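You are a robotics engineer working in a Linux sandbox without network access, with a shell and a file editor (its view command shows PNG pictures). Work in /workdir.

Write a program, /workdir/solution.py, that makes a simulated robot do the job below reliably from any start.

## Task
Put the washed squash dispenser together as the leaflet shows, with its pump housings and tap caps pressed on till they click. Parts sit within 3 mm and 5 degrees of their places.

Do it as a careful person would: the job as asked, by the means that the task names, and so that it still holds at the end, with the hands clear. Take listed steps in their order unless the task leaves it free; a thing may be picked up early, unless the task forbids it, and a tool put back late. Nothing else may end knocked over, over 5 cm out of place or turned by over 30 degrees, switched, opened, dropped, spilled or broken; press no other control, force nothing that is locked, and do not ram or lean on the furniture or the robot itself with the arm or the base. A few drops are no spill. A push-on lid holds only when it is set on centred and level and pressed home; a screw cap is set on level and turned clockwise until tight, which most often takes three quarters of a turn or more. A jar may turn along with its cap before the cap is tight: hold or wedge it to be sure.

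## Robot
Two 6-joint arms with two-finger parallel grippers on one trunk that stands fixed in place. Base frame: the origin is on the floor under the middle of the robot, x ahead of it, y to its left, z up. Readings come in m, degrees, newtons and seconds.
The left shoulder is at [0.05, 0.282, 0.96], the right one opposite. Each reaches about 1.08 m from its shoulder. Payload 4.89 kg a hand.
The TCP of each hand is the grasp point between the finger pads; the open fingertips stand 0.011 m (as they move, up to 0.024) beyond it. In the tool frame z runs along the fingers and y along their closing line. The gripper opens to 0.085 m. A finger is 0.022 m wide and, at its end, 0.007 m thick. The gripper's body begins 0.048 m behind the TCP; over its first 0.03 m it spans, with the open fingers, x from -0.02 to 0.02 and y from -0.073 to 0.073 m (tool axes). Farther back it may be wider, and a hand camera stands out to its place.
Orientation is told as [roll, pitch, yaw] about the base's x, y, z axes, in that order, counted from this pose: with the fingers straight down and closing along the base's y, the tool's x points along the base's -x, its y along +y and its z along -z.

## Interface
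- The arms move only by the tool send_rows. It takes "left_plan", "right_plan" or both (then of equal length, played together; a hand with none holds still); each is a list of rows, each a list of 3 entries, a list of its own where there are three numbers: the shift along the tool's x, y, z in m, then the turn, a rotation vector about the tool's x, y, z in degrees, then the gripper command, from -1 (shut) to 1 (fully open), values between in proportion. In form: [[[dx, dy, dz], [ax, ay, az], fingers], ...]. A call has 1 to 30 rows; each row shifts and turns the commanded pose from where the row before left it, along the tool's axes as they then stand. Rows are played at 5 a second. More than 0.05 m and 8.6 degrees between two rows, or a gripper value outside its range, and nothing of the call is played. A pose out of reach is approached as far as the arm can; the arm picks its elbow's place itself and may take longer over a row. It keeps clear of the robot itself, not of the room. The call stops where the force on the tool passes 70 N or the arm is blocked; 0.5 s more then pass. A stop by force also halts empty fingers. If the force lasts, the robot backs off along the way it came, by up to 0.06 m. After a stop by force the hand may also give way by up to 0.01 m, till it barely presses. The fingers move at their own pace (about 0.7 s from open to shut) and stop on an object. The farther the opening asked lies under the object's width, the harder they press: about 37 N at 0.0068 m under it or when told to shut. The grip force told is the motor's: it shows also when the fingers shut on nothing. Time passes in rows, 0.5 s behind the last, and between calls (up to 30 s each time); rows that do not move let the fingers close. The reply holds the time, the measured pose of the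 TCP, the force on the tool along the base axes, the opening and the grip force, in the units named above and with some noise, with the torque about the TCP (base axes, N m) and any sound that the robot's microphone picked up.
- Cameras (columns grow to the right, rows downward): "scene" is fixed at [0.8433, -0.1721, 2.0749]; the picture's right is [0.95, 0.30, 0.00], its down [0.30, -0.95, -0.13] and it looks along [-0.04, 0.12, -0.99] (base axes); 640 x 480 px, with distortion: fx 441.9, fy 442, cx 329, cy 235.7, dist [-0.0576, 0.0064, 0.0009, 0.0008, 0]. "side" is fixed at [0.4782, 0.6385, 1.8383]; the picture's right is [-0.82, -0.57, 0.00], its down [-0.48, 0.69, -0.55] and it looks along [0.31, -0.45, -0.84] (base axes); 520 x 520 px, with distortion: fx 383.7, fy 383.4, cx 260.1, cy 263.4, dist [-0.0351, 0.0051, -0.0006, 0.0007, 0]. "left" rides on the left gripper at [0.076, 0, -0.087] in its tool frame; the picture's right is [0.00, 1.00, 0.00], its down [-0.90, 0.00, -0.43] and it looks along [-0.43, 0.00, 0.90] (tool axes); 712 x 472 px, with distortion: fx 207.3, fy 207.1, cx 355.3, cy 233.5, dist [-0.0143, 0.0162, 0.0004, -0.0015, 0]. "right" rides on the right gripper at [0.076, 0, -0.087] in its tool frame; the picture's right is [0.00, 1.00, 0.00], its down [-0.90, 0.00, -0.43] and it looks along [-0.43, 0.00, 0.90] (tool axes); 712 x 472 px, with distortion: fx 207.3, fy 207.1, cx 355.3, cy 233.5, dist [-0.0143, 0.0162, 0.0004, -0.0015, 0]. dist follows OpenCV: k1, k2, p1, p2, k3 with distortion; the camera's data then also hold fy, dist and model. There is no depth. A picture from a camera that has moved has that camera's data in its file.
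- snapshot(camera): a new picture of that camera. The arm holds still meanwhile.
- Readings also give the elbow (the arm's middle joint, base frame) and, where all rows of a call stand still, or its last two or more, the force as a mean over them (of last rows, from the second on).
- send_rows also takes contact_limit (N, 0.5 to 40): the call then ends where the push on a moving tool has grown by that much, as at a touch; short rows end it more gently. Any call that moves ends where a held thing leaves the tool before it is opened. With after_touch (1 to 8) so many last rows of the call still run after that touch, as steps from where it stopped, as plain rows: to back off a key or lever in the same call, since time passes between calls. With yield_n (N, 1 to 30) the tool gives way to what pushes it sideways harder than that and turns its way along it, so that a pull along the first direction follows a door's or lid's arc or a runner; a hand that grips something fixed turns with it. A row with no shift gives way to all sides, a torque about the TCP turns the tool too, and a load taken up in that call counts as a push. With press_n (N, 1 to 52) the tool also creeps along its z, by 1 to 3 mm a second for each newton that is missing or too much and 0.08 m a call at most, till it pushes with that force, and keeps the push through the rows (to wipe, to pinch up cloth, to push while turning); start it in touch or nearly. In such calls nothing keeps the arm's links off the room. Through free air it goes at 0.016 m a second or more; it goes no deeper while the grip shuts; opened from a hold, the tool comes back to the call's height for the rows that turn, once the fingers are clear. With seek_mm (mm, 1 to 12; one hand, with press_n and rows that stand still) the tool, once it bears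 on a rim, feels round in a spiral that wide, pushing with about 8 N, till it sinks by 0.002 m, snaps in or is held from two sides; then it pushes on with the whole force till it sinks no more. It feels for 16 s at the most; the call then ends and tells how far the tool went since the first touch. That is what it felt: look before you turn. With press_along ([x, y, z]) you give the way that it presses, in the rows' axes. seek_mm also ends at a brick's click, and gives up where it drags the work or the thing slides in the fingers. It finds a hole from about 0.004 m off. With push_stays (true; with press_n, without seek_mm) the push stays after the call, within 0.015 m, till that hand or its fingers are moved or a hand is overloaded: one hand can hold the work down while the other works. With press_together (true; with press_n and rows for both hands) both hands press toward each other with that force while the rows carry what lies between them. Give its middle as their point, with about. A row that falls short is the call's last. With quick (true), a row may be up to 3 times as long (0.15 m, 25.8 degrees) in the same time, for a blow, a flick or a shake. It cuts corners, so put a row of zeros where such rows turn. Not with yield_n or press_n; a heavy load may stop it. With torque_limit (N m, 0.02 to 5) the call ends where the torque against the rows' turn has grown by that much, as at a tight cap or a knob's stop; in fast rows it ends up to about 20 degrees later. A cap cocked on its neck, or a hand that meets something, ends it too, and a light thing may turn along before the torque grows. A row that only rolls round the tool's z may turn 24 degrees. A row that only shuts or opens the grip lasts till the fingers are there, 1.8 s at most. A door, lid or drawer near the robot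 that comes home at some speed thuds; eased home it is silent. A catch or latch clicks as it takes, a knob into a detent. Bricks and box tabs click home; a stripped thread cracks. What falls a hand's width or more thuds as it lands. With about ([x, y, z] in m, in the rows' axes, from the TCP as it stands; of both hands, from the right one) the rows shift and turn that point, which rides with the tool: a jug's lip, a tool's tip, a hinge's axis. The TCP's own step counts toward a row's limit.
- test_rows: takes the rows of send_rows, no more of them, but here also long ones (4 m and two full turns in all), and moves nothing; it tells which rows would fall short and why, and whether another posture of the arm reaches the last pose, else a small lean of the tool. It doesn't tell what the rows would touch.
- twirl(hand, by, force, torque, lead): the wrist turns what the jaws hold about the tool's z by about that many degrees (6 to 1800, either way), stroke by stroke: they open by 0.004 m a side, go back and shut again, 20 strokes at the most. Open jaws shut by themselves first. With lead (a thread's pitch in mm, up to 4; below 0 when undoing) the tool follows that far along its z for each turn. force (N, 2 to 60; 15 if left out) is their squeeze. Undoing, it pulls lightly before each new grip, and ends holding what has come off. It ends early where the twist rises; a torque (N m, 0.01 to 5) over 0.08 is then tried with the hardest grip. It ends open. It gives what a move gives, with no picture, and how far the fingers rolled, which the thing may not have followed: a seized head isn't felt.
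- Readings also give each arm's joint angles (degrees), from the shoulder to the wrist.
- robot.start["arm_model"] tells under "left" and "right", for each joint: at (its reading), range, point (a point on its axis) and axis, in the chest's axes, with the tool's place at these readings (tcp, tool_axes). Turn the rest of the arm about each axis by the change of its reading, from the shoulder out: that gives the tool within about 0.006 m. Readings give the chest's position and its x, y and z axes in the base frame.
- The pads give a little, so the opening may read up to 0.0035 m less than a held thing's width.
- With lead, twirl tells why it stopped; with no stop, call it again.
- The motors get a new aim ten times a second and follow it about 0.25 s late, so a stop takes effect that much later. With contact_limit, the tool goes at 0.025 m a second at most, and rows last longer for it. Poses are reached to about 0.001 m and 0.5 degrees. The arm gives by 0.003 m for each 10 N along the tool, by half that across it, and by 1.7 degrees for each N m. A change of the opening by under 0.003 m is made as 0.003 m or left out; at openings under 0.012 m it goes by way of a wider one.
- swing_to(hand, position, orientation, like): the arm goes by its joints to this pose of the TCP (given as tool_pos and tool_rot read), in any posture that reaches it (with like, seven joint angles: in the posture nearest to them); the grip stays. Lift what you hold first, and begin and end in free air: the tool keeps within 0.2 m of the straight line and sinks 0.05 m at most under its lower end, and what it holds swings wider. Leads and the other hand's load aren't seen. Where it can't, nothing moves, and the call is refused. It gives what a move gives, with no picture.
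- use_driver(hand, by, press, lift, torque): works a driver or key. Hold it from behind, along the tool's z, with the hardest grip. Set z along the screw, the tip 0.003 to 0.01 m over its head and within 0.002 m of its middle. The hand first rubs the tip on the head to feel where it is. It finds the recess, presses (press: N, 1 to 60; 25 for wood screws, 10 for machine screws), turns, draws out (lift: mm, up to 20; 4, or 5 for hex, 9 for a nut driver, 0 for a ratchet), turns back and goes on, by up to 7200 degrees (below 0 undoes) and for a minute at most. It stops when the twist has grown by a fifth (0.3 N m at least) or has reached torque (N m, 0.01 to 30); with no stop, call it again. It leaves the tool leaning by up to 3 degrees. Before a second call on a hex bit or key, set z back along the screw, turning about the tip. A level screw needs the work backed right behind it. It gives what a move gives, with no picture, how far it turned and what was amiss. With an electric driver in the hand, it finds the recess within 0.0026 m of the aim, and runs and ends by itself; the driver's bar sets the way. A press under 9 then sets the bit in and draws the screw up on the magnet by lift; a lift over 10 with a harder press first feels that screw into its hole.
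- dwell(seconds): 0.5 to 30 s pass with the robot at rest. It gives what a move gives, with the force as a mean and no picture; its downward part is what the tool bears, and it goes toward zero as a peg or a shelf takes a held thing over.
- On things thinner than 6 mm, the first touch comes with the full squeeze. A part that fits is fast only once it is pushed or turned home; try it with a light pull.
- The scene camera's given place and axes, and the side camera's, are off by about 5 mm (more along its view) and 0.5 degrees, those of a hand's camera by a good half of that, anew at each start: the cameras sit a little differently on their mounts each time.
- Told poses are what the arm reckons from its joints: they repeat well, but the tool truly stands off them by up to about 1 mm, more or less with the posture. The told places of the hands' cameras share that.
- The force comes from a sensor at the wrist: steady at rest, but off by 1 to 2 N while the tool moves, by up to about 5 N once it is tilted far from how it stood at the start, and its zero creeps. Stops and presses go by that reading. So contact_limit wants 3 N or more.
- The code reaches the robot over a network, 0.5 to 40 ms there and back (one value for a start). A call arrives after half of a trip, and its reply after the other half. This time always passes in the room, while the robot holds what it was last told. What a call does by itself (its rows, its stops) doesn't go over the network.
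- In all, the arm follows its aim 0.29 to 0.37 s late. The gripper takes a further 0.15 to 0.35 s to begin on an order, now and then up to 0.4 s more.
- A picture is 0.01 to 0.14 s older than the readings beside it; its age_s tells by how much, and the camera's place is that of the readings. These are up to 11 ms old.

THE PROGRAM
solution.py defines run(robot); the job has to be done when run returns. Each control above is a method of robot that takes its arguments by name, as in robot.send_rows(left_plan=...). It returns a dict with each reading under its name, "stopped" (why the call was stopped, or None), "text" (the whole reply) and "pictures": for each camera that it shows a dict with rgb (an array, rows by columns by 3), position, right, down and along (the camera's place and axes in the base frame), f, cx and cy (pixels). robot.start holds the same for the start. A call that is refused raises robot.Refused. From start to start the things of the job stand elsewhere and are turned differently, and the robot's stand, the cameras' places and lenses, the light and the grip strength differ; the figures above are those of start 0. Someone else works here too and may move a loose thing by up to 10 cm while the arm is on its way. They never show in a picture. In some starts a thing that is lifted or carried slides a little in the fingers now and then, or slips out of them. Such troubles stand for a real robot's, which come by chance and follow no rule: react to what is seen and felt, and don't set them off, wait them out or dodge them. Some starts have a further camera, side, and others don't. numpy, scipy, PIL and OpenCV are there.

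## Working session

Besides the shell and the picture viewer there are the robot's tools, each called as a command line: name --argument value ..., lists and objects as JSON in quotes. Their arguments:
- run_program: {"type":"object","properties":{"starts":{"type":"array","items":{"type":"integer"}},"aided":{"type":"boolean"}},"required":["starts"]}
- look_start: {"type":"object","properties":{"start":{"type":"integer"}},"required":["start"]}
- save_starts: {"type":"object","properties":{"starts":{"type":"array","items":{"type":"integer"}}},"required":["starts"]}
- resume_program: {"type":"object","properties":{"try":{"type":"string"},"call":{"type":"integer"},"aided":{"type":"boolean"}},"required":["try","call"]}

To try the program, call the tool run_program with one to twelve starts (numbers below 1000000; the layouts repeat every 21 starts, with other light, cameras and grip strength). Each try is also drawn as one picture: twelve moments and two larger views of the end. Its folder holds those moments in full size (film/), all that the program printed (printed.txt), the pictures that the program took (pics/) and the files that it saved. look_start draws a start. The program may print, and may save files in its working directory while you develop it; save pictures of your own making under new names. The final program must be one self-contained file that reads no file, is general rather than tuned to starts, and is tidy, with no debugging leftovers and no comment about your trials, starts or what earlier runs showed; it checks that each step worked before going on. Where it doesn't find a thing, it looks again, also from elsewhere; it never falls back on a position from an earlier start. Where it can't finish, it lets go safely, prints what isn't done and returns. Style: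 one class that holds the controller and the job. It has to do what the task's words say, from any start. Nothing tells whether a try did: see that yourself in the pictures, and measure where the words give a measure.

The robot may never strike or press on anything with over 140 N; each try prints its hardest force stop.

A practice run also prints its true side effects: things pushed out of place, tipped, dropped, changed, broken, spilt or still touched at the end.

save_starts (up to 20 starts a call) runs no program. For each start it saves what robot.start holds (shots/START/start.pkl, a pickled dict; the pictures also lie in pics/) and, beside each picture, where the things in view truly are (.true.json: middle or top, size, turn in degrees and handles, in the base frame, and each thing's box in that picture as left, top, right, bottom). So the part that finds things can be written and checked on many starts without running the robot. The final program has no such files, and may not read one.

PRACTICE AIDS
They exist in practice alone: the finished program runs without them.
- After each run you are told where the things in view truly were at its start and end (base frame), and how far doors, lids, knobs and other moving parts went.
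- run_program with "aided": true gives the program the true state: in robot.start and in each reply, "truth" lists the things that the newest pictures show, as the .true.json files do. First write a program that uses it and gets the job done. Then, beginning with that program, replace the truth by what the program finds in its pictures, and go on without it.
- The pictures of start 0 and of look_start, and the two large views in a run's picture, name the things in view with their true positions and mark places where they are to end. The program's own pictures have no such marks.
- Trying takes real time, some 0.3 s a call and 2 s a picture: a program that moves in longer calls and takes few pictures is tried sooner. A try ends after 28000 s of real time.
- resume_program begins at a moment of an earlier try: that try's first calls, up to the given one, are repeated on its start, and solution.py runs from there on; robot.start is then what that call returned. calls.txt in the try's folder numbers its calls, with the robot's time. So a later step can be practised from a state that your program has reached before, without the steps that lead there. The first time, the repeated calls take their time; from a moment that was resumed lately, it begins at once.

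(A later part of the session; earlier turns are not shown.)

run_program --starts '[7,9,10,11,13,15,18,2,3,4,14,19]' --aided true

```text
start 7: the program ran to its end; ended at 1770 s after 1013 calls; force stops 0; side effects: none; picture: runs/026_start7/film.png
truly, at the start (base frame, m): drip pan middle [0.636, 0.003, 0.751], turned -91.0 degrees; drip grid middle [0.637, 0.325, 0.755], turned -87.0 degrees; bowl seal middle [0.799, 0.487, 0.745], turned 171.0 degrees; pump bush middle [0.619, -0.175, 0.747], turned 80.0 degrees; impeller middle [0.692, -0.215, 0.746], turned -52.0 degrees; spray tube middle [0.67, -0.411, 0.777], turned -100.0 degrees; dispenser bowl middle [0.94, 0.245, 0.808], turned -93.0 degrees; tap piston middle [0.598, -0.339, 0.762], turned 144.0 degrees; bowl lid middle [0.967, 0.443, 0.755], turned 125.0 degrees; bowl seal middle [0.731, 0.381, 0.745], turned -12.0 degrees; pump bush middle [0.762, -0.361, 0.747], turned -31.0 degrees; impeller middle [0.775, -0.436, 0.746], turned 4.0 degrees; spray tube middle [0.661, -0.46, 0.777], turned -100.0 degrees; dispenser bowl middle [0.897, -0.251, 0.808], turned -88.0 degrees; tap piston middle [0.757, -0.488, 0.762], turned -49.0 degrees; bowl lid middle [0.891, -0.425, 0.755], turned -165.0 degrees
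truly, at the end (base frame, m): drip pan middle [0.768, 0.0, 0.763], turned -90.0 degrees; drip grid middle [0.768, 0.0, 0.771], turned 90.0 degrees; bowl seal middle [0.901, -0.063, 0.88], turned 123.0 degrees; pump bush middle [0.9, -0.063, 0.912], turned 90.0 degrees; impeller middle [0.9, -0.063, 0.911], turned -42.0 degrees; spray tube middle [0.9, -0.063, 0.958], turned -77.0 degrees; dispenser bowl middle [0.854, 0.063, 0.942], turned -91.0 degrees; tap piston middle [0.774, -0.064, 0.909], turned 165.0 degrees; bowl lid middle [0.879, 0.064, 1.018], turned 89.0 degrees; bowl seal middle [0.9, 0.063, 0.88], turned -26.0 degrees; impeller middle [0.9, 0.063, 0.911], turned 64.0 degrees; spray tube middle [0.9, 0.063, 0.958], turned -40.0 degrees; dispenser bowl middle [0.856, -0.063, 0.942], turned -90.0 degrees; tap piston middle [0.772, 0.064, 0.909], turned -9.0 degrees; bowl lid middle [0.88, -0.064, 1.018], turned -90.0 degrees; pump housing middle [0.9, 0.063, 0.92], turned -116.0 degrees
trying again: the tap cap slipped out of the fingers
trying again: the bowl lid doesn't go in
trying again: the bowl lid slipped out of the fingers
trying again: the bowl lid slipped out of the fingers
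trying again: the bowl lid doesn't go in
pan grid seal seal bush bush impe impe hous hous tube tube bowl bowl pist pist cap cap lid12! lid12! lid6 lid12! lid lid 2248s

start 9: the program ran to its end; ended at 1120 s after 607 calls; force stops 0; side effects: none; picture: runs/026_start9/film.png
truly, at the start (base frame, m): drip pan middle [0.66, 0.045, 0.751], turned -99.0 degrees; drip grid middle [0.624, 0.307, 0.755], turned 81.0 degrees; bowl seal middle [0.844, 0.496, 0.745], turned -161.0 degrees; pump bush middle [0.618, -0.093, 0.747], turned 56.0 degrees; impeller middle [0.676, -0.139, 0.746], turned 102.0 degrees; spray tube middle [0.628, -0.387, 0.777], turned -84.0 degrees; dispenser bowl middle [0.892, 0.23, 0.808], turned -97.0 degrees; tap piston middle [0.721, -0.559, 0.762], turned 96.0 degrees; bowl lid middle [0.933, 0.386, 0.755], turned -89.0 degrees; bowl seal middle [0.75, 0.442, 0.745], turned -119.0 degrees; pump bush middle [0.657, -0.308, 0.747], turned 116.0 degrees; impeller middle [0.723, -0.469, 0.746], turned 47.0 degrees; spray tube middle [0.633, -0.436, 0.777], turned -84.0 degrees; dispenser bowl middle [0.864, -0.22, 0.808], turned -84.0 degrees; tap piston middle [0.666, -0.269, 0.762], turned -123.0 degrees; bowl lid middle [0.943, -0.433, 0.755], turned -108.0 degrees
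truly, at the end (base frame, m): drip pan middle [0.768, 0.0, 0.763], turned -90.0 degrees; drip grid middle [0.768, -0.001, 0.771], turned -90.0 degrees; bowl seal middle [0.9, -0.063, 0.88], turned 150.0 degrees; pump bush middle [0.9, -0.063, 0.912], turned 67.0 degrees; impeller middle [0.9, -0.063, 0.911], turned 113.0 degrees; spray tube middle [0.628, -0.387, 0.777], turned -84.0 degrees; dispenser bowl middle [0.892, 0.23, 0.808], turned -97.0 degrees; tap piston middle [0.721, -0.559, 0.762], turned 96.0 degrees; bowl lid middle [0.933, 0.386, 0.755], turned -89.0 degrees; bowl seal middle [0.9, 0.063, 0.88], turned -141.0 degrees; pump bush middle [0.9, 0.063, 0.912], turned 146.0 degrees; impeller middle [0.804, -0.262, 0.746], turned 62.0 degrees; spray tube middle [0.633, -0.436, 0.777], turned -84.0 degrees; dispenser bowl middle [0.864, -0.22, 0.808], turned -84.0 degrees; tap piston middle [0.666, -0.269, 0.762], turned -123.0 degrees; bowl lid middle [0.943, -0.433, 0.755], turned -108.0 degrees
trying again: the fingers missed the drip grid
trying again: the impeller slipped out of the fingers
trying again: no hand gets the impeller to its place
trying again: no hand gets the impeller to its place
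trying again: no hand gets the impeller to its place
trying again: no hand gets the impeller to its place
trying again: no hand gets the impeller to its place
trying again: no hand gets the impeller to its place
trying again: no hand gets the impeller to its place
trying again: no hand gets the impeller to its place
trying again: no hand gets the impeller to its place
trying again: no hand gets the impeller to its place
trying again: no hand gets the impeller to its place
stopped: the impeller couldn't be fitted; not done: impeller, pump housing, pump housing, spray tube, spray tube, dispenser bowl, dispenser bowl, tap piston, tap piston, tap cap, tap cap, bowl lid, bowl lid
pan grid seal seal bush bush impe 1173s

start 10: the program ran to its end; ended at 1340 s after 575 calls; force stops 0; side effects: none; picture: runs/026_start10/film.png
truly, at the start (base frame, m): drip pan middle [0.665, -0.018, 0.751], turned -90.0 degrees; drip grid middle [0.658, 0.305, 0.755], turned -90.0 degrees; bowl seal middle [0.731, 0.479, 0.745], turned 141.0 degrees; pump bush middle [0.841, -0.452, 0.747], turned -61.0 degrees; impeller middle [0.667, -0.203, 0.746], turned -107.0 degrees; spray tube middle [0.653, -0.375, 0.777], turned -87.0 degrees; dispenser bowl middle [0.943, 0.257, 0.808], turned -96.0 degrees; tap piston middle [0.63, -0.479, 0.762], turned -145.0 degrees; bowl lid middle [0.939, 0.437, 0.755], turned -173.0 degrees; bowl seal middle [0.786, 0.281, 0.745], turned -180.0 degrees; pump bush middle [0.781, -0.533, 0.747], turned 164.0 degrees; impeller middle [0.72, -0.386, 0.746], turned -107.0 degrees; spray tube middle [0.656, -0.425, 0.777], turned -87.0 degrees; dispenser bowl middle [0.884, -0.255, 0.808], turned -93.0 degrees; tap piston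 middle [0.702, -0.451, 0.762], turned 77.0 degrees; bowl lid middle [0.977, -0.458, 0.755], turned 66.0 degrees
truly, at the end (base frame, m): drip pan middle [0.768, -0.001, 0.763], turned -90.0 degrees; drip grid middle [0.768, 0.0, 0.771], turned 90.0 degrees; bowl seal middle [0.9, -0.063, 0.88], turned 94.0 degrees; pump bush middle [0.826, -0.237, 0.746], turned -15.0 degrees; impeller middle [0.667, -0.203, 0.746], turned -107.0 degrees; spray tube middle [0.653, -0.375, 0.777], turned -87.0 degrees; dispenser bowl middle [0.943, 0.257, 0.808], turned -96.0 degrees; tap piston middle [0.63, -0.479, 0.762], turned -145.0 degrees; bowl lid middle [0.939, 0.437, 0.755], turned -173.0 degrees; bowl seal middle [0.9, 0.063, 0.88], turned 161.0 degrees; pump bush middle [0.9, -0.064, 0.912], turned -166.0 degrees; impeller middle [0.72, -0.386, 0.746], turned -107.0 degrees; spray tube middle [0.656, -0.425, 0.777], turned -87.0 degrees; dispenser bowl middle [0.884, -0.255, 0.808], turned -93.0 degrees; tap piston middle [0.702, -0.451, 0.762], turned 77.0 degrees; bowl lid middle [0.977, -0.458, 0.755], turned 66.0 degrees
trying again: the fingers missed the drip grid
trying again: the pump bush slipped out of the fingers
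trying again: no hand gets the pump bush to its place
trying again: no hand gets the pump bush to its place
trying again: no hand gets the pump bush to its place
trying again: no hand gets the pump bush to its place
trying again: no hand gets the pump bush to its place
trying again: no hand gets the pump bush to its place
trying again: no hand gets the pump bush to its place
trying again: no hand gets the pump bush to its place
trying again: no hand gets the pump bush to its place
trying again: no hand gets the pump bush to its place
trying again: no hand gets the pump bush to its place
trying again: no hand gets the pump bush to its place
stopped: the pump bush couldn't be fitted; not done: pump bush, impeller, impeller, pump housing, pump housing, spray tube, spray tube, dispenser bowl, dispenser bowl, tap piston, tap piston, tap cap, tap cap, bowl lid, bowl lid
pan grid seal seal bush 1271s

start 11: the program ran to its end; ended at 1063 s after 609 calls; force stops 0; side effects: none; picture: runs/026_start11/film.png
truly, at the start (base frame, m): drip pan middle [0.65, -0.039, 0.751], turned 108.0 degrees; drip grid middle [0.648, 0.282, 0.755], turned -86.0 degrees; bowl seal middle [0.828, 0.533, 0.745], turned 150.0 degrees; pump bush middle [0.746, -0.541, 0.747], turned -18.0 degrees; impeller middle [0.728, -0.204, 0.746], turned 151.0 degrees; spray tube middle [0.641, -0.307, 0.777], turned -89.0 degrees; dispenser bowl middle [0.87, 0.231, 0.808], turned -90.0 degrees; tap piston middle [0.772, -0.343, 0.762], turned -143.0 degrees; bowl lid middle [0.986, 0.438, 0.755], turned 165.0 degrees; bowl seal middle [0.661, 0.451, 0.745], turned 128.0 degrees; pump bush middle [0.835, -0.348, 0.747], turned -146.0 degrees; impeller middle [0.771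, -0.395, 0.746], turned -56.0 degrees; spray tube middle [0.642, -0.357, 0.777], turned -89.0 degrees; dispenser bowl middle [0.993, -0.242, 0.808], turned -92.0 degrees; tap piston middle [0.737, -0.458, 0.762], turned 77.0 degrees; bowl lid middle [0.982, -0.451, 0.755], turned -141.0 degrees
truly, at the end (base frame, m): drip pan middle [0.769, 0.0, 0.763], turned -90.0 degrees; drip grid middle [0.768, 0.0, 0.771], turned 90.0 degrees; bowl seal middle [0.901, -0.063, 0.88], turned 114.0 degrees; impeller middle [0.9, -0.063, 0.911], turned 161.0 degrees; spray tube middle [0.9, -0.063, 0.958], turned -49.0 degrees; dispenser bowl middle [0.856, 0.063, 0.942], turned -90.0 degrees; tap piston middle [0.773, -0.062, 0.909], turned -123.0 degrees; bowl lid middle [0.881, 0.063, 1.018], turned 90.0 degrees; bowl seal middle [0.901, 0.063, 0.88], turned 113.0 degrees; impeller middle [0.9, 0.064, 0.911], turned 24.0 degrees; spray tube middle [0.9, 0.063, 0.958], turned -60.0 degrees; dispenser bowl middle [0.856, -0.063, 0.942], turned -90.0 degrees; tap piston middle [0.773, 0.063, 0.909], turned 117.0 degrees; bowl lid middle [0.88, -0.063, 1.018], turned -90.0 degrees; pump housing middle [0.9, 0.063, 0.92], turned 42.0 degrees; tap cap middle [0.773, 0.063, 0.928], turned -150.0 degrees
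pan grid seal seal bush bush impe impe hous hous tube tube bowl bowl pist pist cap cap lid lid 1178s

start 13: the program ran to its end; ended at 1360 s after 777 calls; force stops 0; side effects: none; picture: runs/026_start13/film.png
truly, at the start (base frame, m): drip pan middle [0.677, 0.061, 0.751], turned -94.0 degrees; drip grid middle [0.645, 0.516, 0.755], turned -78.0 degrees; bowl seal middle [0.746, 0.463, 0.745], turned -96.0 degrees; pump bush middle [0.655, -0.152, 0.747], turned 164.0 degrees; impeller middle [0.713, -0.213, 0.746], turned -153.0 degrees; spray tube middle [0.641, -0.333, 0.777], turned -92.0 degrees; dispenser bowl middle [0.889, 0.297, 0.808], turned 69.0 degrees; tap piston middle [0.677, -0.282, 0.762], turned -159.0 degrees; bowl lid middle [0.9, 0.513, 0.755], turned -97.0 degrees; bowl seal middle [0.75, 0.598, 0.745], turned -12.0 degrees; pump bush middle [0.864, -0.332, 0.747], turned 43.0 degrees; impeller middle [0.669, -0.467, 0.746], turned 31.0 degrees; spray tube middle [0.64, -0.383, 0.777], turned -92.0 degrees; dispenser bowl middle [0.874, -0.205, 0.808], turned -92.0 degrees; tap piston middle [0.635, -0.09, 0.762], turned 110.0 degrees; bowl lid middle [1.01, -0.449, 0.755], turned 55.0 degrees
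truly, at the end (base frame, m): drip pan middle [0.768, 0.051, 0.763], turned 90.0 degrees; drip grid middle [0.767, 0.05, 0.771], turned 90.0 degrees; bowl seal middle [0.901, 0.113, 0.88], turned -116.0 degrees; impeller middle [0.9, -0.014, 0.911], turned -143.0 degrees; spray tube middle [0.9, -0.013, 0.958], turned -72.0 degrees; dispenser bowl middle [0.856, 0.112, 0.942], turned -89.0 degrees; tap piston middle [0.773, 0.112, 0.909], turned -129.0 degrees; bowl lid middle [0.88, 0.112, 1.018], turned 91.0 degrees; bowl seal middle [0.901, -0.013, 0.88], turned -55.0 degrees; impeller middle [0.899, 0.112, 0.911], turned -97.0 degrees; spray tube middle [0.9, 0.113, 0.958], turned -42.0 degrees; dispenser bowl middle [0.856, -0.013, 0.942], turned -91.0 degrees; tap piston middle [0.773, -0.012, 0.909], turned 120.0 degrees; bowl lid middle [0.88, -0.014, 1.018], turned 89.0 degrees; pump housing middle [0.9, 0.113, 0.92], turned 50.0 degrees; tap cap middle [0.773, 0.112, 0.928], turned 160.0 degrees
pan grid seal seal bush bush impe impe hous hous tube tube bowl bowl pist pist cap cap lid lid 1621s

start 15: the program ran to its end; ended at 1778 s after 982 calls; force stops 0; side effects: none; picture: runs/026_start15/film.png
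truly, at the start (base frame, m): drip pan middle [0.663, 0.003, 0.751], turned 96.0 degrees; drip grid middle [0.631, 0.333, 0.755], turned -87.0 degrees; bowl seal middle [0.738, 0.516, 0.745], turned -130.0 degrees; pump bush middle [0.742, -0.257, 0.747], turned -100.0 degrees; impeller middle [0.822, -0.412, 0.746], turned 96.0 degrees; spray tube middle [0.668, -0.388, 0.777], turned -96.0 degrees; dispenser bowl middle [0.906, 0.228, 0.808], turned -95.0 degrees; tap piston middle [0.596, -0.035, 0.762], turned 106.0 degrees; bowl lid middle [0.97, 0.408, 0.755], turned -166.0 degrees; bowl seal middle [0.786, 0.356, 0.745], turned 59.0 degrees; pump bush middle [0.697, -0.135, 0.747], turned 170.0 degrees; impeller middle [0.817, -0.294, 0.746], turned -114.0 degrees; spray tube middle [0.663, -0.438, 0.777], turned -96.0 degrees; dispenser bowl middle [0.971, -0.228, 0.808], turned -90.0 degrees; tap piston middle [0.695, -0.319, 0.762], turned -33.0 degrees; bowl lid middle [1.049, -0.423, 0.755], turned -62.0 degrees
truly, at the end (base frame, m): drip pan middle [0.768, 0.0, 0.763], turned 90.0 degrees; drip grid middle [0.766, 0.0, 0.771], turned 90.0 degrees; bowl seal middle [0.901, -0.063, 0.88], turned -174.0 degrees; impeller middle [0.9, 0.063, 0.911], turned 136.0 degrees; spray tube middle [0.9, -0.063, 0.958], turned -76.0 degrees; dispenser bowl middle [0.855, 0.063, 0.942], turned -90.0 degrees; tap piston middle [0.773, -0.063, 0.909], turned 98.0 degrees; bowl lid middle [0.881, -0.062, 1.018], turned -90.0 degrees; bowl seal middle [0.901, 0.063, 0.88], turned 37.0 degrees; pump bush middle [0.9, -0.064, 0.912], turned -178.0 degrees; impeller middle [0.9, -0.064, 0.911], turned -93.0 degrees; spray tube middle [0.9, 0.063, 0.958], turned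 -56.0 degrees; dispenser bowl middle [0.856, -0.063, 0.942], turned -90.0 degrees; tap piston middle [0.772, 0.061, 0.909], turned -2.0 degrees; bowl lid middle [0.879, 0.063, 1.018], turned -89.0 degrees; pump housing middle [0.9, 0.063, 0.92], turned -48.0 degrees
trying again: the bowl lid doesn't go in
trying again: the bowl lid doesn't go in
trying again: the bowl lid doesn't go in
trying again: the bowl lid slipped out of the fingers
trying again: the bowl lid slipped out of the fingers
pan grid seal seal bush bush impe impe hous hous tube tube bowl bowl pist pist cap cap lid lid12! lid6 lid lid lid9 lid lid 2036s

start 18: the program ran to its end; ended at 2804 s after 1249 calls; force stops 0; side effects: sd button1 on the floor; picture: runs/026_start18/film.png
truly, at the start (base frame, m): drip pan middle [0.658, -0.067, 0.751], turned -76.0 degrees; drip grid middle [0.633, 0.242, 0.755], turned -91.0 degrees; bowl seal middle [0.758, 0.461, 0.745], turned -6.0 degrees; pump bush middle [0.713, -0.217, 0.747], turned -9.0 degrees; impeller middle [0.737, -0.32, 0.746], turned -124.0 degrees; spray tube middle [0.643, -0.454, 0.777], turned -78.0 degrees; dispenser bowl middle [0.926, 0.179, 0.808], turned -97.0 degrees; tap piston middle [0.715, -0.436, 0.762], turned 107.0 degrees; bowl lid middle [0.892, 0.375, 0.755], turned -16.0 degrees; bowl seal middle [0.764, 0.351, 0.745], turned 179.0 degrees; pump bush middle [0.637, -0.388, 0.747], turned -40.0 degrees; impeller middle [0.636, -0.281, 0.746], turned -131.0 degrees; spray tube middle [0.654, -0.503, 0.777], turned -78.0 degrees; dispenser bowl middle [0.972, -0.301, 0.808], turned -70.0 degrees; tap piston middle [0.73, -0.401, 0.762], turned -165.0 degrees; bowl lid middle [0.932,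 -0.493, 0.755], turned -115.0 degrees
truly, at the end (base frame, m): drip pan middle [0.769, -0.051, 0.763], turned -90.0 degrees; drip grid middle [0.768, -0.051, 0.771], turned 89.0 degrees; bowl seal middle [0.9, -0.113, 0.88], turned -56.0 degrees; impeller middle [0.9, 0.013, 0.911], turned -98.0 degrees; spray tube middle [0.9, -0.113, 0.958], turned -57.0 degrees; dispenser bowl middle [0.856, 0.013, 0.942], turned -90.0 degrees; tap piston middle [0.773, 0.013, 0.909], turned 148.0 degrees; bowl lid middle [0.892, 0.375, 0.755], turned -16.0 degrees; bowl seal middle [0.901, 0.013, 0.88], turned 158.0 degrees; impeller middle [0.9, -0.112, 0.911], turned -92.0 degrees; spray tube middle [0.9, 0.013, 0.958], turned -28.0 degrees; dispenser bowl middle [0.855, -0.114, 0.942], turned -90.0 degrees; tap piston middle [0.772, -0.115, 0.909], turned -85.0 degrees; bowl lid middle [0.932, -0.493, 0.755], turned -115.0 degrees; pump housing middle [0.9, 0.013, 0.92], turned -65.0 degrees; tap cap middle [0.773, 0.012, 0.928], turned -119.0 degrees
trying again: the bowl seal slipped out of the fingers
trying again: the tap cap slipped out of the fingers
trying again: a tap cap is not to be seen
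trying again: a tap cap is not to be seen
trying again: a tap cap is not to be seen
trying again: a tap cap is not to be seen
trying again: a tap cap is not to be seen
trying again: a tap cap is not to be seen
trying again: a tap cap is not to be seen
trying again: a tap cap is not to be seen
trying again: a tap cap is not to be seen
trying again: a tap cap is not to be seen
trying again: a tap cap is not to be seen
stopped: the tap cap couldn't be fitted; not done: tap cap, bowl lid, bowl lid
pan grid seal seal bush bush impe impe hous hous tube tube bowl bowl pist pist cap 2669s

start 2: the program ran to its end; ended at 1653 s after 935 calls; force stops 0; side effects: none; picture: runs/026_start2/film.png
truly, at the start (base frame, m): drip pan middle [0.653, 0.129, 0.751], turned -101.0 degrees; drip grid middle [0.637, 0.401, 0.755], turned -90.0 degrees; bowl seal middle [0.712, 0.566, 0.745], turned -83.0 degrees; pump bush middle [0.771, -0.339, 0.747], turned -86.0 degrees; impeller middle [0.631, -0.074, 0.746], turned 30.0 degrees; spray tube middle [0.633, -0.267, 0.777], turned -94.0 degrees; dispenser bowl middle [0.916, 0.359, 0.808], turned -68.0 degrees; tap piston middle [0.683, -0.223, 0.762], turned 164.0 degrees; bowl lid middle [0.856, 0.549, 0.755], turned 92.0 degrees; bowl seal middle [0.721, 0.426, 0.745], turned -74.0 degrees; pump bush middle [0.69, -0.055, 0.747], turned 119.0 degrees; impeller middle [0.736, -0.124, 0.746], turned 40.0 degrees; spray tube middle [0.63, -0.317, 0.777], turned -94.0 degrees; dispenser bowl middle [0.885, -0.12, 0.808], turned -91.0 degrees; tap piston middle [0.871, -0.215, 0.762], turned -105.0 degrees; bowl lid middle [0.909, -0.331, 0.755], turned -21.0 degrees
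truly, at the end (base frame, m): drip pan middle [0.769, 0.1, 0.763], turned -90.0 degrees; drip grid middle [0.768, 0.101, 0.771], turned -90.0 degrees; bowl seal middle [0.901, 0.037, 0.88], turned -149.0 degrees; impeller middle [0.9, 0.037, 0.911], turned 41.0 degrees; spray tube middle [0.9, 0.037, 0.958], turned -73.0 degrees; dispenser bowl middle [0.856, 0.163, 0.942], turned -90.0 degrees; tap piston middle [0.773, 0.036, 0.909], turned -174.0 degrees; bowl lid middle [0.88, 0.164, 1.018], turned 90.0 degrees; bowl seal middle [0.901, 0.163, 0.88], turned -95.0 degrees; impeller middle [0.9, 0.163, 0.911], turned 60.0 degrees; spray tube middle [0.9, 0.163, 0.958], turned -54.0 degrees; dispenser bowl middle [0.856, 0.037, 0.942], turned -90.0 degrees; bowl lid middle [0.88, 0.038, 1.018], turned -90.0 degrees; pump housing middle [0.9, 0.163, 0.92], turned -86.0 degrees; tap cap middle [0.773, 0.163, 0.928], turned -42.0 degrees; pump housing middle [0.9, 0.037, 0.92], turned 54.0 degrees
trying again: the drip grid slipped out of the fingers
trying again: the drip grid doesn't go in
trying again: there is no clear way for the arm
pan grid12! grid12! grid seal seal bush bush impe impe hous hous tube tube bowl4 bowl pist pist cap cap lid lid 1784s

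start 3: the program ran to its end; ended at 1474 s after 795 calls; force stops 0; side effects: none; picture: runs/026_start3/film.png
truly, at the start (base frame, m): drip pan middle [0.641, -0.023, 0.751], turned -96.0 degrees; drip grid middle [0.639, 0.297, 0.755], turned -97.0 degrees; bowl seal middle [0.771, 0.531, 0.745], turned -137.0 degrees; pump bush middle [0.62, -0.257, 0.747], turned -80.0 degrees; impeller middle [0.827, -0.274, 0.746], turned -177.0 degrees; spray tube middle [0.641, -0.366, 0.777], turned -96.0 degrees; dispenser bowl middle [0.913, 0.235, 0.808], turned -81.0 degrees; tap piston middle [0.7, -0.456, 0.762], turned 67.0 degrees; bowl lid middle [0.983, 0.422, 0.755], turned 24.0 degrees; bowl seal middle [0.787, 0.382, 0.745], turned -61.0 degrees; pump bush middle [0.69, -0.25, 0.747], turned 37.0 degrees; impeller middle [0.752, -0.286, 0.746], turned -154.0 degrees; spray tube middle [0.636, -0.415, 0.777], turned -96.0 degrees; dispenser bowl middle [0.957, -0.25, 0.808], turned 9.0 degrees; tap piston middle [0.831, -0.321, 0.762], turned -157.0 degrees; bowl lid middle [0.82, -0.496, 0.755], turned 178.0 degrees
truly, at the end (base frame, m): drip pan middle [0.768, 0.0, 0.763], turned -90.0 degrees; drip grid middle [0.767, 0.0, 0.771], turned 90.0 degrees; bowl seal middle [0.9, -0.063, 0.88], turned -177.0 degrees; pump bush middle [0.9, 0.063, 0.912], turned -41.0 degrees; impeller middle [0.9, -0.063, 0.911], turned -153.0 degrees; spray tube middle [0.9, -0.063, 0.958], turned -76.0 degrees; dispenser bowl middle [0.855, 0.063, 0.942], turned -89.0 degrees; tap piston middle [0.773, 0.061, 0.909], turned 108.0 degrees; bowl lid middle [0.879, -0.063, 1.018], turned 90.0 degrees; bowl seal middle [0.901, 0.063, 0.88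], turned -83.0 degrees; impeller middle [0.901, 0.063, 0.911], turned -145.0 degrees; spray tube middle [0.9, 0.063, 0.958], turned -44.0 degrees; dispenser bowl middle [0.855, -0.063, 0.942], turned -90.0 degrees; tap piston middle [0.772, -0.063, 0.909], turned -138.0 degrees; bowl lid middle [0.88, 0.062, 1.018], turned -89.0 degrees; pump housing middle [0.9, 0.063, 0.92], turned 19.0 degrees
trying again: the drip pan slipped out of the fingers
trying again: the drip pan slipped out of the fingers
trying again: the dispenser bowl slipped out of the fingers
pan grid seal seal bush bush impe impe hous hous tube tube bowl bowl pist pist cap cap lid lid 1578s

start 4: the program ran to its end; ended at 1532 s after 457 calls; force stops 0; side effects: none; picture: runs/026_start4/film.png
truly, at the start (base frame, m): drip pan middle [0.667, -0.008, 0.751], turned -86.0 degrees; drip grid middle [0.643, 0.322, 0.755], turned 98.0 degrees; bowl seal middle [0.699, 0.485, 0.745], turned 154.0 degrees; pump bush middle [0.612, -0.199, 0.747], turned 33.0 degrees; impeller middle [0.738, -0.27, 0.746], turned -83.0 degrees; spray tube middle [0.669, -0.394, 0.777], turned -85.0 degrees; dispenser bowl middle [0.936, 0.272, 0.808], turned -99.0 degrees; tap piston middle [0.979, -0.43, 0.762], turned -172.0 degrees; bowl lid middle [0.896, 0.448, 0.755], turned -170.0 degrees; bowl seal middle [0.774, 0.304, 0.745], turned -95.0 degrees; pump bush middle [0.618, -0.351, 0.747], turned 76.0 degrees; impeller middle [0.728, -0.341, 0.746], turned -89.0 degrees; spray tube middle [0.673, -0.444, 0.777], turned -85.0 degrees; dispenser bowl middle [0.913, -0.275, 0.808], turned 67.0 degrees; tap piston middle [0.776, -0.4, 0.762], turned -174.0 degrees; bowl lid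 middle [0.833, -0.485, 0.755], turned 93.0 degrees
truly, at the end (base frame, m): drip pan middle [0.771, 0.141, 0.765], turned -135.0 degrees; drip grid middle [0.643, 0.322, 0.755], turned 98.0 degrees; bowl seal middle [0.699, 0.485, 0.745], turned 154.0 degrees; pump bush middle [0.612, -0.199, 0.747], turned 33.0 degrees; impeller middle [0.738, -0.27, 0.746], turned -83.0 degrees; spray tube middle [0.669, -0.394, 0.777], turned -85.0 degrees; dispenser bowl middle [0.936, 0.272, 0.808], turned -99.0 degrees; tap piston middle [0.979, -0.43, 0.762], turned -172.0 degrees; bowl lid middle [0.896, 0.448, 0.755], turned -170.0 degrees; bowl seal middle [0.774, 0.304, 0.745], turned -95.0 degrees; pump bush middle [0.618, -0.351, 0.747], turned 76.0 degrees; impeller middle [0.728, -0.341, 0.746], turned -89.0 degrees; spray tube middle [0.673, -0.444, 0.777], turned -85.0 degrees; dispenser bowl middle [0.913, -0.275, 0.808], turned 67.0 degrees; tap piston middle [0.776, -0.4, 0.762], turned -174.0 degrees; bowl lid middle [0.833, -0.485, 0.755], turned 93.0 degrees
trying again: the drip pan slipped out of the fingers
trying again: the drip pan isn't where it was
trying again: the drip pan isn't where it was
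trying again: the drip pan isn't where it was
trying again: the drip pan isn't where it was
trying again: the drip pan isn't where it was
trying again: the drip pan isn't where it was
trying again: the drip pan isn't where it was
trying again: the drip pan isn't where it was
trying again: the drip pan isn't where it was
trying again: a drip pan is not to be seen
trying again: a drip pan is not to be seen
stopped: the drip pan couldn't be fitted; not done: drip pan, drip grid, bowl seal, bowl seal, pump bush, pump bush, impeller, impeller, pump housing, pump housing, spray tube, spray tube, dispenser bowl, dispenser bowl, tap piston, tap piston, tap cap, tap cap, bowl lid, bowl lid
 2059s

start 14: the program ran to its end; ended at 1547 s after 911 calls; force stops 0; side effects: none; picture: runs/026_start14/film.png
truly, at the start (base frame, m): drip pan middle [0.569, -0.352, 0.751], turned -143.0 degrees; drip grid middle [0.765, -0.13, 0.755], turned -132.0 degrees; bowl seal middle [1.001, -0.1, 0.745], turned 95.0 degrees; pump bush middle [0.395, -0.533, 0.747], turned 175.0 degrees; impeller middle [0.321, -0.564, 0.746], turned -3.0 degrees; spray tube middle [0.292, -0.681, 0.777], turned -124.0 degrees; dispenser bowl middle [0.925, -0.39, 0.808], turned -132.0 degrees; tap piston middle [0.237, -0.651, 0.762], turned 113.0 degrees; bowl lid middle [1.058, -0.264, 0.755], turned 11.0 degrees; bowl seal middle [0.91, -0.169, 0.745], turned -165.0 degrees; pump bush middle [0.333, -0.818, 0.747], turned -9.0 degrees; impeller middle [0.355, -0.75, 0.746], turned 47.0 degrees; spray tube middle [0.265, -0.723, 0.777], turned -124.0 degrees; dispenser bowl middle [0.579, -0.688, 0.808], turned -136.0 degrees; tap piston middle [0.411, -0.572, 0.762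], turned 94.0 degrees; bowl lid middle [0.464, -0.797, 0.755], turned -129.0 degrees
truly, at the end (base frame, m): drip pan middle [0.65, -0.437, 0.763], turned -135.0 degrees; drip grid middle [0.649, -0.436, 0.771], turned -135.0 degrees; bowl seal middle [0.698, -0.575, 0.88], turned 73.0 degrees; pump bush middle [0.698, -0.575, 0.912], turned 174.0 degrees; impeller middle [0.699, -0.575, 0.911], turned 8.0 degrees; spray tube middle [0.698, -0.575, 0.958], turned -94.0 degrees; dispenser bowl middle [0.757, -0.454, 0.942], turned -135.0 degrees; tap piston middle [0.698, -0.396, 0.909], turned -158.0 degrees; bowl lid middle [1.058, -0.264, 0.755], turned 11.0 degrees; bowl seal middle [0.787, -0.486, 0.88], turned 171.0 degrees; impeller middle [0.787, -0.485, 0.911], turned 108.0 degrees; spray tube middle [0.787, -0.485, 0.958], turned -74.0 degrees; dispenser bowl middle [0.667, -0.544, 0.942], turned -135.0 degrees; tap piston middle [0.607, -0.486, 0.909], turned 124.0 degrees; bowl lid middle [0.684, -0.561, 1.018], turned -135.0 degrees; pump housing middle [0.787, -0.486, 0.92], turned 62.0 degrees
trying again: the pump housing isn't where it was
trying again: no hand gets the bowl lid to its place
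trying again: no hand gets the bowl lid to its place
trying again: no hand gets the bowl lid to its place
trying again: no hand gets the bowl lid to its place
trying again: no hand gets the bowl lid to its place
trying again: no hand gets the bowl lid to its place
trying again: no hand gets the bowl lid to its place
trying again: no hand gets the bowl lid to its place
trying again: no hand gets the bowl lid to its place
trying again: no hand gets the bowl lid to its place
trying again: no hand gets the bowl lid to its place
trying again: no hand gets the bowl lid to its place
stopped: the bowl lid couldn't be fitted; not done: bowl lid
pan grid seal seal bush bush impe impe hous hous tube tube bowl bowl pist pist cap cap lid 1683s

start 19: the program ran to its end; ended at 1991 s after 982 calls; force stops 0; side effects: none; picture: runs/026_start19/film.png
truly, at the start (base frame, m): drip pan middle [0.671, 0.046, 0.751], turned -97.0 degrees; drip grid middle [0.628, 0.414, 0.755], turned 91.0 degrees; bowl seal middle [0.823, 0.447, 0.745], turned -95.0 degrees; pump bush middle [0.61, -0.246, 0.747], turned 43.0 degrees; impeller middle [0.686, -0.165, 0.746], turned -40.0 degrees; spray tube middle [0.673, -0.374, 0.777], turned -90.0 degrees; dispenser bowl middle [0.956, 0.289, 0.808], turned -89.0 degrees; tap piston middle [0.696, -0.09, 0.762], turned -20.0 degrees; bowl lid middle [0.983, 0.502, 0.755], turned 36.0 degrees; bowl seal middle [0.807, 0.352, 0.745], turned -179.0 degrees; pump bush middle [0.596, 0.034, 0.747], turned 135.0 degrees; impeller middle [0.662, -0.294, 0.746], turned -74.0 degrees; spray tube middle [0.673, -0.424, 0.777], turned -90.0 degrees; dispenser bowl middle [0.992, -0.192, 0.808], turned -104.0 degrees;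 tap piston middle [0.786, -0.301, 0.762], turned 81.0 degrees; bowl lid middle [0.938, -0.413, 0.755], turned -44.0 degrees
truly, at the end (base frame, m): drip pan middle [0.768, 0.049, 0.763], turned -90.0 degrees; drip grid middle [0.768, 0.05, 0.771], turned -90.0 degrees; bowl seal middle [0.901, -0.013, 0.88], turned -125.0 degrees; impeller middle [0.9, 0.113, 0.911], turned -19.0 degrees; spray tube middle [0.9, -0.013, 0.958], turned -70.0 degrees; dispenser bowl middle [0.856, 0.113, 0.942], turned -90.0 degrees; tap piston middle [0.774, -0.014, 0.909], turned -10.0 degrees; bowl lid middle [0.881, 0.113, 1.018], turned -90.0 degrees; bowl seal middle [0.901, 0.113, 0.88], turned 179.0 degrees; impeller middle [0.9, -0.014, 0.912], turned -64.0 degrees; spray tube middle [0.9, 0.113, 0.958], turned -50.0 degrees; dispenser bowl middle [0.856, -0.014, 0.942], turned -90.0 degrees; tap piston middle [0.774, 0.112, 0.909], turned 112.0 degrees; bowl lid middle [0.827, -0.176, 0.755], turned 92.0 degrees; pump housing middle [0.9, 0.113, 0.92], turned -90.0 degrees; tap cap middle [0.773, 0.113, 0.928], turned 138.0 degrees
trying again: the pump bush slipped out of the fingers
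trying again: the bowl lid slipped out of the fingers
trying again: the bowl lid isn't where it was
trying again: something is in the way to the bowl lid
trying again: the bowl lid isn't where it was
trying again: something is in the way to the bowl lid
trying again: the bowl lid isn't where it was
trying again: the bowl lid isn't where it was
trying again: the bowl lid isn't where it was
trying again: something is in the way to the bowl lid
trying again: the bowl lid isn't where it was
trying again: something is in the way to the bowl lid
trying again: the bowl lid isn't where it was
trying again: the bowl lid isn't where it was
trying again: the bowl lid isn't where it was
trying again: something is in the way to the bowl lid
trying again: the bowl lid isn't where it was
stopped: the bowl lid couldn't be fitted; not done: bowl lid
pan grid seal seal bush bush impe impe hous hous tube tube bowl bowl pist pist cap cap lid 1742s
```

```bash
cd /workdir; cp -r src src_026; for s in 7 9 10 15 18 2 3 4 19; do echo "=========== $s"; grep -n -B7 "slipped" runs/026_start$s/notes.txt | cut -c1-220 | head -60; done
```

```text
=========== 7
283-   placed tap piston True truth-est [ 0.  0. -0.] tilt 0 yaw 0
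284-== #507 t=885 tap cap right cost 1.5 lean 40 w34 from [ 753.  -305.1  770.3] roll -140 to [763.4 -62.2 942.9] roll -153  0.2s
285-   look 104 
286-   fit approach 0.97/76 d [0.1 0.2 0. ] [-0. -0. -0.]
287-== #509 t=890 tap cap right cost 1.4 lean 40 w34 from [ 753.1 -304.8  770.4] roll -140 to [763.4 -62.2 942.9] roll -153  0.2s
288-   grip 33.6 41.9N
289-   TEXT #513 ['stopped in row 5 (right hand): the held thing left the tool; the commanded pose is now the measured one']
290:PRINT trying again: the tap cap slipped out of the fingers
--
398-   find rack 0.86@665,-436,170
399-== #765 t=1318 bowl lid left cost 1.9 lean 40 w60 from [888.5 496.3 776. ] roll -95 to [ 878.5   69.6 1039.1] roll -95  0.0s
400-   look 139 
401-   fit approach 1.00/75 d [-0.6 -0.3 -0.2] [ 0. -0. -0.1]
402-== #768 t=1330 bowl lid left cost 1.4 lean 40 w60 from [888.1 495.7 775.8] roll -95 to [ 878.5   69.6 1039.1] roll -95  0.0s
403-   grip 60.2 41.6N
404-   TEXT #772 ['stopped in row 6 (left hand): the held thing left the tool; the commanded pose is now the measured one']
405:PRINT trying again: the bowl lid slipped out of the fingers
--
407-   find rack 0.86@668,-436,170
408-== #792 t=1377 bowl lid right cost 2.0 lean 40 w60 from [ 886.2 -427.   775.7] roll 155 to [ 879.6  -70.5 1039.3] roll 95  0.0s
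409-   look 148 
410-   fit approach 1.00/75 d [ 0.6 -0.4 0.5] [-0. -0. -0.]
411-== #795 t=1389 bowl lid right cost 1.5 lean 40 w60 from [ 886.4 -426.3  776.2] roll 155 to [ 879.6  -70.5 1039.3] roll 95  0.0s
412-   grip 60.2 40.8N
413-   TEXT #799 ['stopped in row 5 (right hand): the held thing left the tool; the commanded pose is now the measured one']
414:PRINT trying again: the bowl lid slipped out of the fingers
=========== 9
162-   look 59 
163-   fit approach 1.00/44 d [-0. -0.7 -0. ] [ 0. -0. 0.]
164-== #375 t=626 impeller right cost 3.2 lean 40 w36 from [ 721.9 -460.8  768.2] roll -105 to [893.   64.3 933.1] roll -149  0.1s
165-   grip 36.0 39.5N
166-   look 60 truth-est [-0.  1. -1.] tilt 0 yaw 0
167-   fit measure_load 1.00/35 d [-0. 0. -0.1] [-0. 0. -0.]
168-   TEXT #381 ['heard: thud', 'stopped in row 16 (right hand): the held thing left the tool; the commanded pose is now the measured one']
169:PRINT trying again: the impeller slipped out of the fingers
=========== 10
105-   look 41 
106-   fit approach 1.00/40 d [ 0.3 -1.5 0. ] [ 0. 0. -0.]
107-== #206 t=391 pump bush right cost 2.9 lean 40 w12 from [ 836.7 -444.3  769.8] roll -129 to [892.5 -58.8 934.6] roll -135  0.1s
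108-   grip 11.8 37.6N
109-   look 42 truth-est [-0.  0. -0.] tilt 0 yaw 0
110-   fit measure_load 0.83/24 d [ 0.4 0. -0. ] [-0. -0.3 0. ]
111-   TEXT #212 ['heard: thud', 'stopped in row 28 (right hand): the held thing left the tool; the commanded pose is now the measured one']
112:PRINT trying again: the pump bush slipped out of the fingers
=========== 15
465-   look 164 
466-   fit approach 0.81/69 d [-1.2 0.4 -0.3] [-0. 0. 0.1]
467-== #901 t=1602 bowl lid right cost 3.5 lean 32 w14 from [ 886.6 -277.4  779.7] roll 32 to [ 872.4   63.9 1042.7] roll 22  0.0s
468-   grip 13.9 44.1N
469-   look 165 truth-est [-1.  0.  2.] tilt 0 yaw 0
470-   fit measure_load 0.96/72 d [ 0.2 -0. 0.1] [-0. -0.1 -0. ]
471-   TEXT #907 ['heard: thud', 'stopped in row 12 (right hand): the held thing left the tool; the commanded pose is now the measured one']
472:PRINT trying again: the bowl lid slipped out of the fingers
--
476-   look 174 
477-   fit approach 0.97/67 d [-1. 1.1 -0.1] [ 0. -0. -0.1]
478-== #930 t=1669 bowl lid right cost 3.6 lean 40 w14 from [ 884.4 -276.4  779. ] roll -151 to [ 869.8   64.1 1041.9] roll -159  0.0s
479-   grip 13.9 43.3N
480-   look 175 truth-est [-1.  0.  2.] tilt 0 yaw 0
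481-   fit measure_load 1.00/52 d [ 0. 0. -0.1] [ 0.1 0.2 -0. ]
482-   TEXT #936 ['heard: thud', 'stopped in row 13 (right hand): the held thing left the tool; the commanded pose is now the measured one']
483:PRINT trying again: the bowl lid slipped out of the fingers
=========== 18
68-   placed bowl seal True truth-est [0. 1. 1.] tilt 0 yaw 0
69-== #123 t=232 bowl seal left cost 5.9 lean 40 w6 from [732.4 469.4 770.8] roll 144 to [885.6 -90.1 929.8] roll 148  0.1s
70-   look 26 
71-   fit approach 1.00/99 d [-0.6 0.2 -0.4] [0. 0. 0.]
72-== #125 t=237 bowl seal left cost 5.8 lean 40 w6 from [731.8 469.6 770.4] roll 144 to [885.6 -90.1 929.8] roll 148  0.1s
73-   grip 6.0 38.1N
74-   TEXT #129 ['stopped in row 5 (left hand): the held thing left the tool; the commanded pose is now the measured one']
75:PRINT trying again: the bowl seal slipped out of the fingers
--
329-   look 119 
330-   fit approach 0.99/77 d [ 1.6 -1.1 0. ] [-0. -0. 0.]
331-== #642 t=1094 tap cap right cost 2.0 lean 40 w34 from [ 736.4 -528.9  769.7] roll -149 to [ 763.1 -111.   942.1] roll -146  0.1s
332-   grip 33.6 39.2N
333-   look 120 truth-est [ 31. 550. 124.] tilt 0 yaw 0
334-   fit measure_load 0.98/49 d [0.2 0. 0.2] [-0.1 0.1 -0. ]
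335-   TEXT #648 ['heard: thud, thud', 'stopped in row 18 (right hand): the held thing left the tool; the commanded pose is now the measured one']
336:PRINT trying again: the tap cap slipped out of the fingers
=========== 2
31-   placed drip pan True truth-est [0. 1. 1.] tilt 0 yaw 0
32-== #43 t=106 drip grid left cost 3.6 lean 32 w14 from [645.5 401.7 786.8] roll 8 to [761.1  99.9 801.7] roll 165  0.0s
33-   look 14 
34-   fit approach 1.00/84 d [-1.7 -0.8 -0. ] [ 0. -0. -0.2]
35-== #46 t=116 drip grid left cost 3.2 lean 32 w14 from [643.7 400.9 786.8] roll 8 to [761.1  99.9 801.7] roll 165  0.0s
36-   grip 14.0 36.7N
37-   TEXT #50 ['stopped in row 5 (left hand): the held thing left the tool; the commanded pose is now the measured one']
38:PRINT trying again: the drip grid slipped out of the fingers
=========== 3
19-   look 8 
20-   fit approach 0.88/80 d [-0.4 -1.5 -0.2] [-0. 0. -0.1]
21-== #23 t=77 drip pan left cost 1.4 lean 40 w3 from [ 623.6 -124.6  774.7] roll 152 to [ 758.9 -105.6  788.6] roll 153  0.1s
22-   grip 2.7 38.0N
23-   look 9 truth-est [-1.  0.  0.] tilt 1 yaw -0
24-   fit measure_load 1.00/61 d [-0.3 -0. -0.3] [-0.2 0. 0.1]
25-   TEXT #29 ['stopped in row 24 (left hand): the held thing left the tool; the commanded pose is now the measured one']
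26:PRINT trying again: the drip pan slipped out of the fingers
--
42-   look 18 
43-   fit approach 0.74/70 d [ 0.1 -0.6 0.4] [-0. -0. -0.]
44-== #52 t=153 drip pan left cost 2.2 lean 32 w3 from [651.1  55.2 775.7] roll -26 to [ 761.3 -102.7  789.3] roll 152  0.0s
45-   grip 2.7 37.8N
46-   look 19 truth-est [-0.  0.  0.] tilt 1 yaw -0
47-   fit measure_load 0.77/46 d [ 0.5 -0.1 -1. ] [-0.5 -0.1 -0.1]
48-   TEXT #58 ['stopped in row 29 (left hand): the held thing left the tool; the commanded pose is now the measured one']
49:PRINT trying again: the drip pan slipped out of the fingers
--
295-   placed dispenser bowl True truth-est [-2.  0.  1.] tilt 0 yaw 0
296-== #566 t=1026 dispenser bowl right cost 5.6 lean 32 w3 from [ 898.9 -242.4  879.7] roll 73 to [646.9 226.2 881.4] roll 90 SETDOWN 1.9s
297-   look 106 
298-   fit approach 0.86/156 d [0.7 0.3 0.8] [-0. 0. -0.]
299-== #569 t=1037 dispenser bowl right cost 5.1 lean 32 w3 from [ 898.5 -241.7  880.5] roll 73 to [646.9 226.2 881.4] roll 90 SETDOWN 3.1s
300-   grip 2.7 38.4N
301-   TEXT #573 ['stopped in row 6 (right hand): the held thing left the tool; the commanded pose is now the measured one']
302:PRINT trying again: the dispenser bowl slipped out of the fingers
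=========== 4
71-   grip 2.9 32.0N
72-   look 18 truth-est [-1.  0.  0.] tilt 0 yaw 0
73-   fit measure_load 1.00/68 d [-0.4 -0. -0.3] [-0.2 0.1 0.1]
74-   look 19 truth-est [-17.   7.  -2.] tilt 36 yaw 6
75-   TILTED 19 ['drip pan [764. 102. 860.] tilt 36 yaw -165.0']
76-   fit measure_load 0.13/11 d [ 2.9 -0. 0. ] [ 0. 0. -0.8]
77-   TEXT #50 ['stopped in row 6 (left hand): the held thing left the tool; the commanded pose is now the measured one']
78:PRINT trying again: the drip pan slipped out of the fingers
=========== 19
86-   look 32 
87-   fit approach 1.00/40 d [ 0.3 -0. 0. ] [-0. -0. -0.]
88-== #181 t=323 pump bush left cost 2.8 lean 40 w12 from [586.6  33.  769.1] roll 143 to [891.5 -16.5 934.6] roll 141  0.2s
89-   grip 12.4 45.7N
90-   look 33 truth-est [ 0. -0.  1.] tilt 0 yaw 0
91-   fit measure_load 0.93/28 d [ 0.2 -0. -0. ] [-0. -0.1 0. ]
92-   TEXT #187 ['stopped in row 11 (left hand): the held thing left the tool; the commanded pose is now the measured one']
93:PRINT trying again: the pump bush slipped out of the fingers
--
336-   look 126 
337-   fit approach 1.00/76 d [ 0.1 -0.7 0.6] [-0. 0. -0.1]
338-== #586 t=1058 bowl lid right cost 2.3 lean 40 w60 from [ 934.  -408.8  775.8] roll -144 to [ 879.4  -20.2 1038.7] roll 100  0.0s
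339-   grip 60.0 45.7N
340-   look 127 truth-est [-0.  0.  2.] tilt 0 yaw 0
341-   fit measure_load 1.00/49 d [0. 0. 0.1] [-0. -0.1 0.1]
342-   TEXT #592 ['heard: thud', 'stopped in row 26 (right hand): the held thing left the tool; the commanded pose is now the measured one']
343:PRINT trying again: the bowl lid slipped out of the fingers
```

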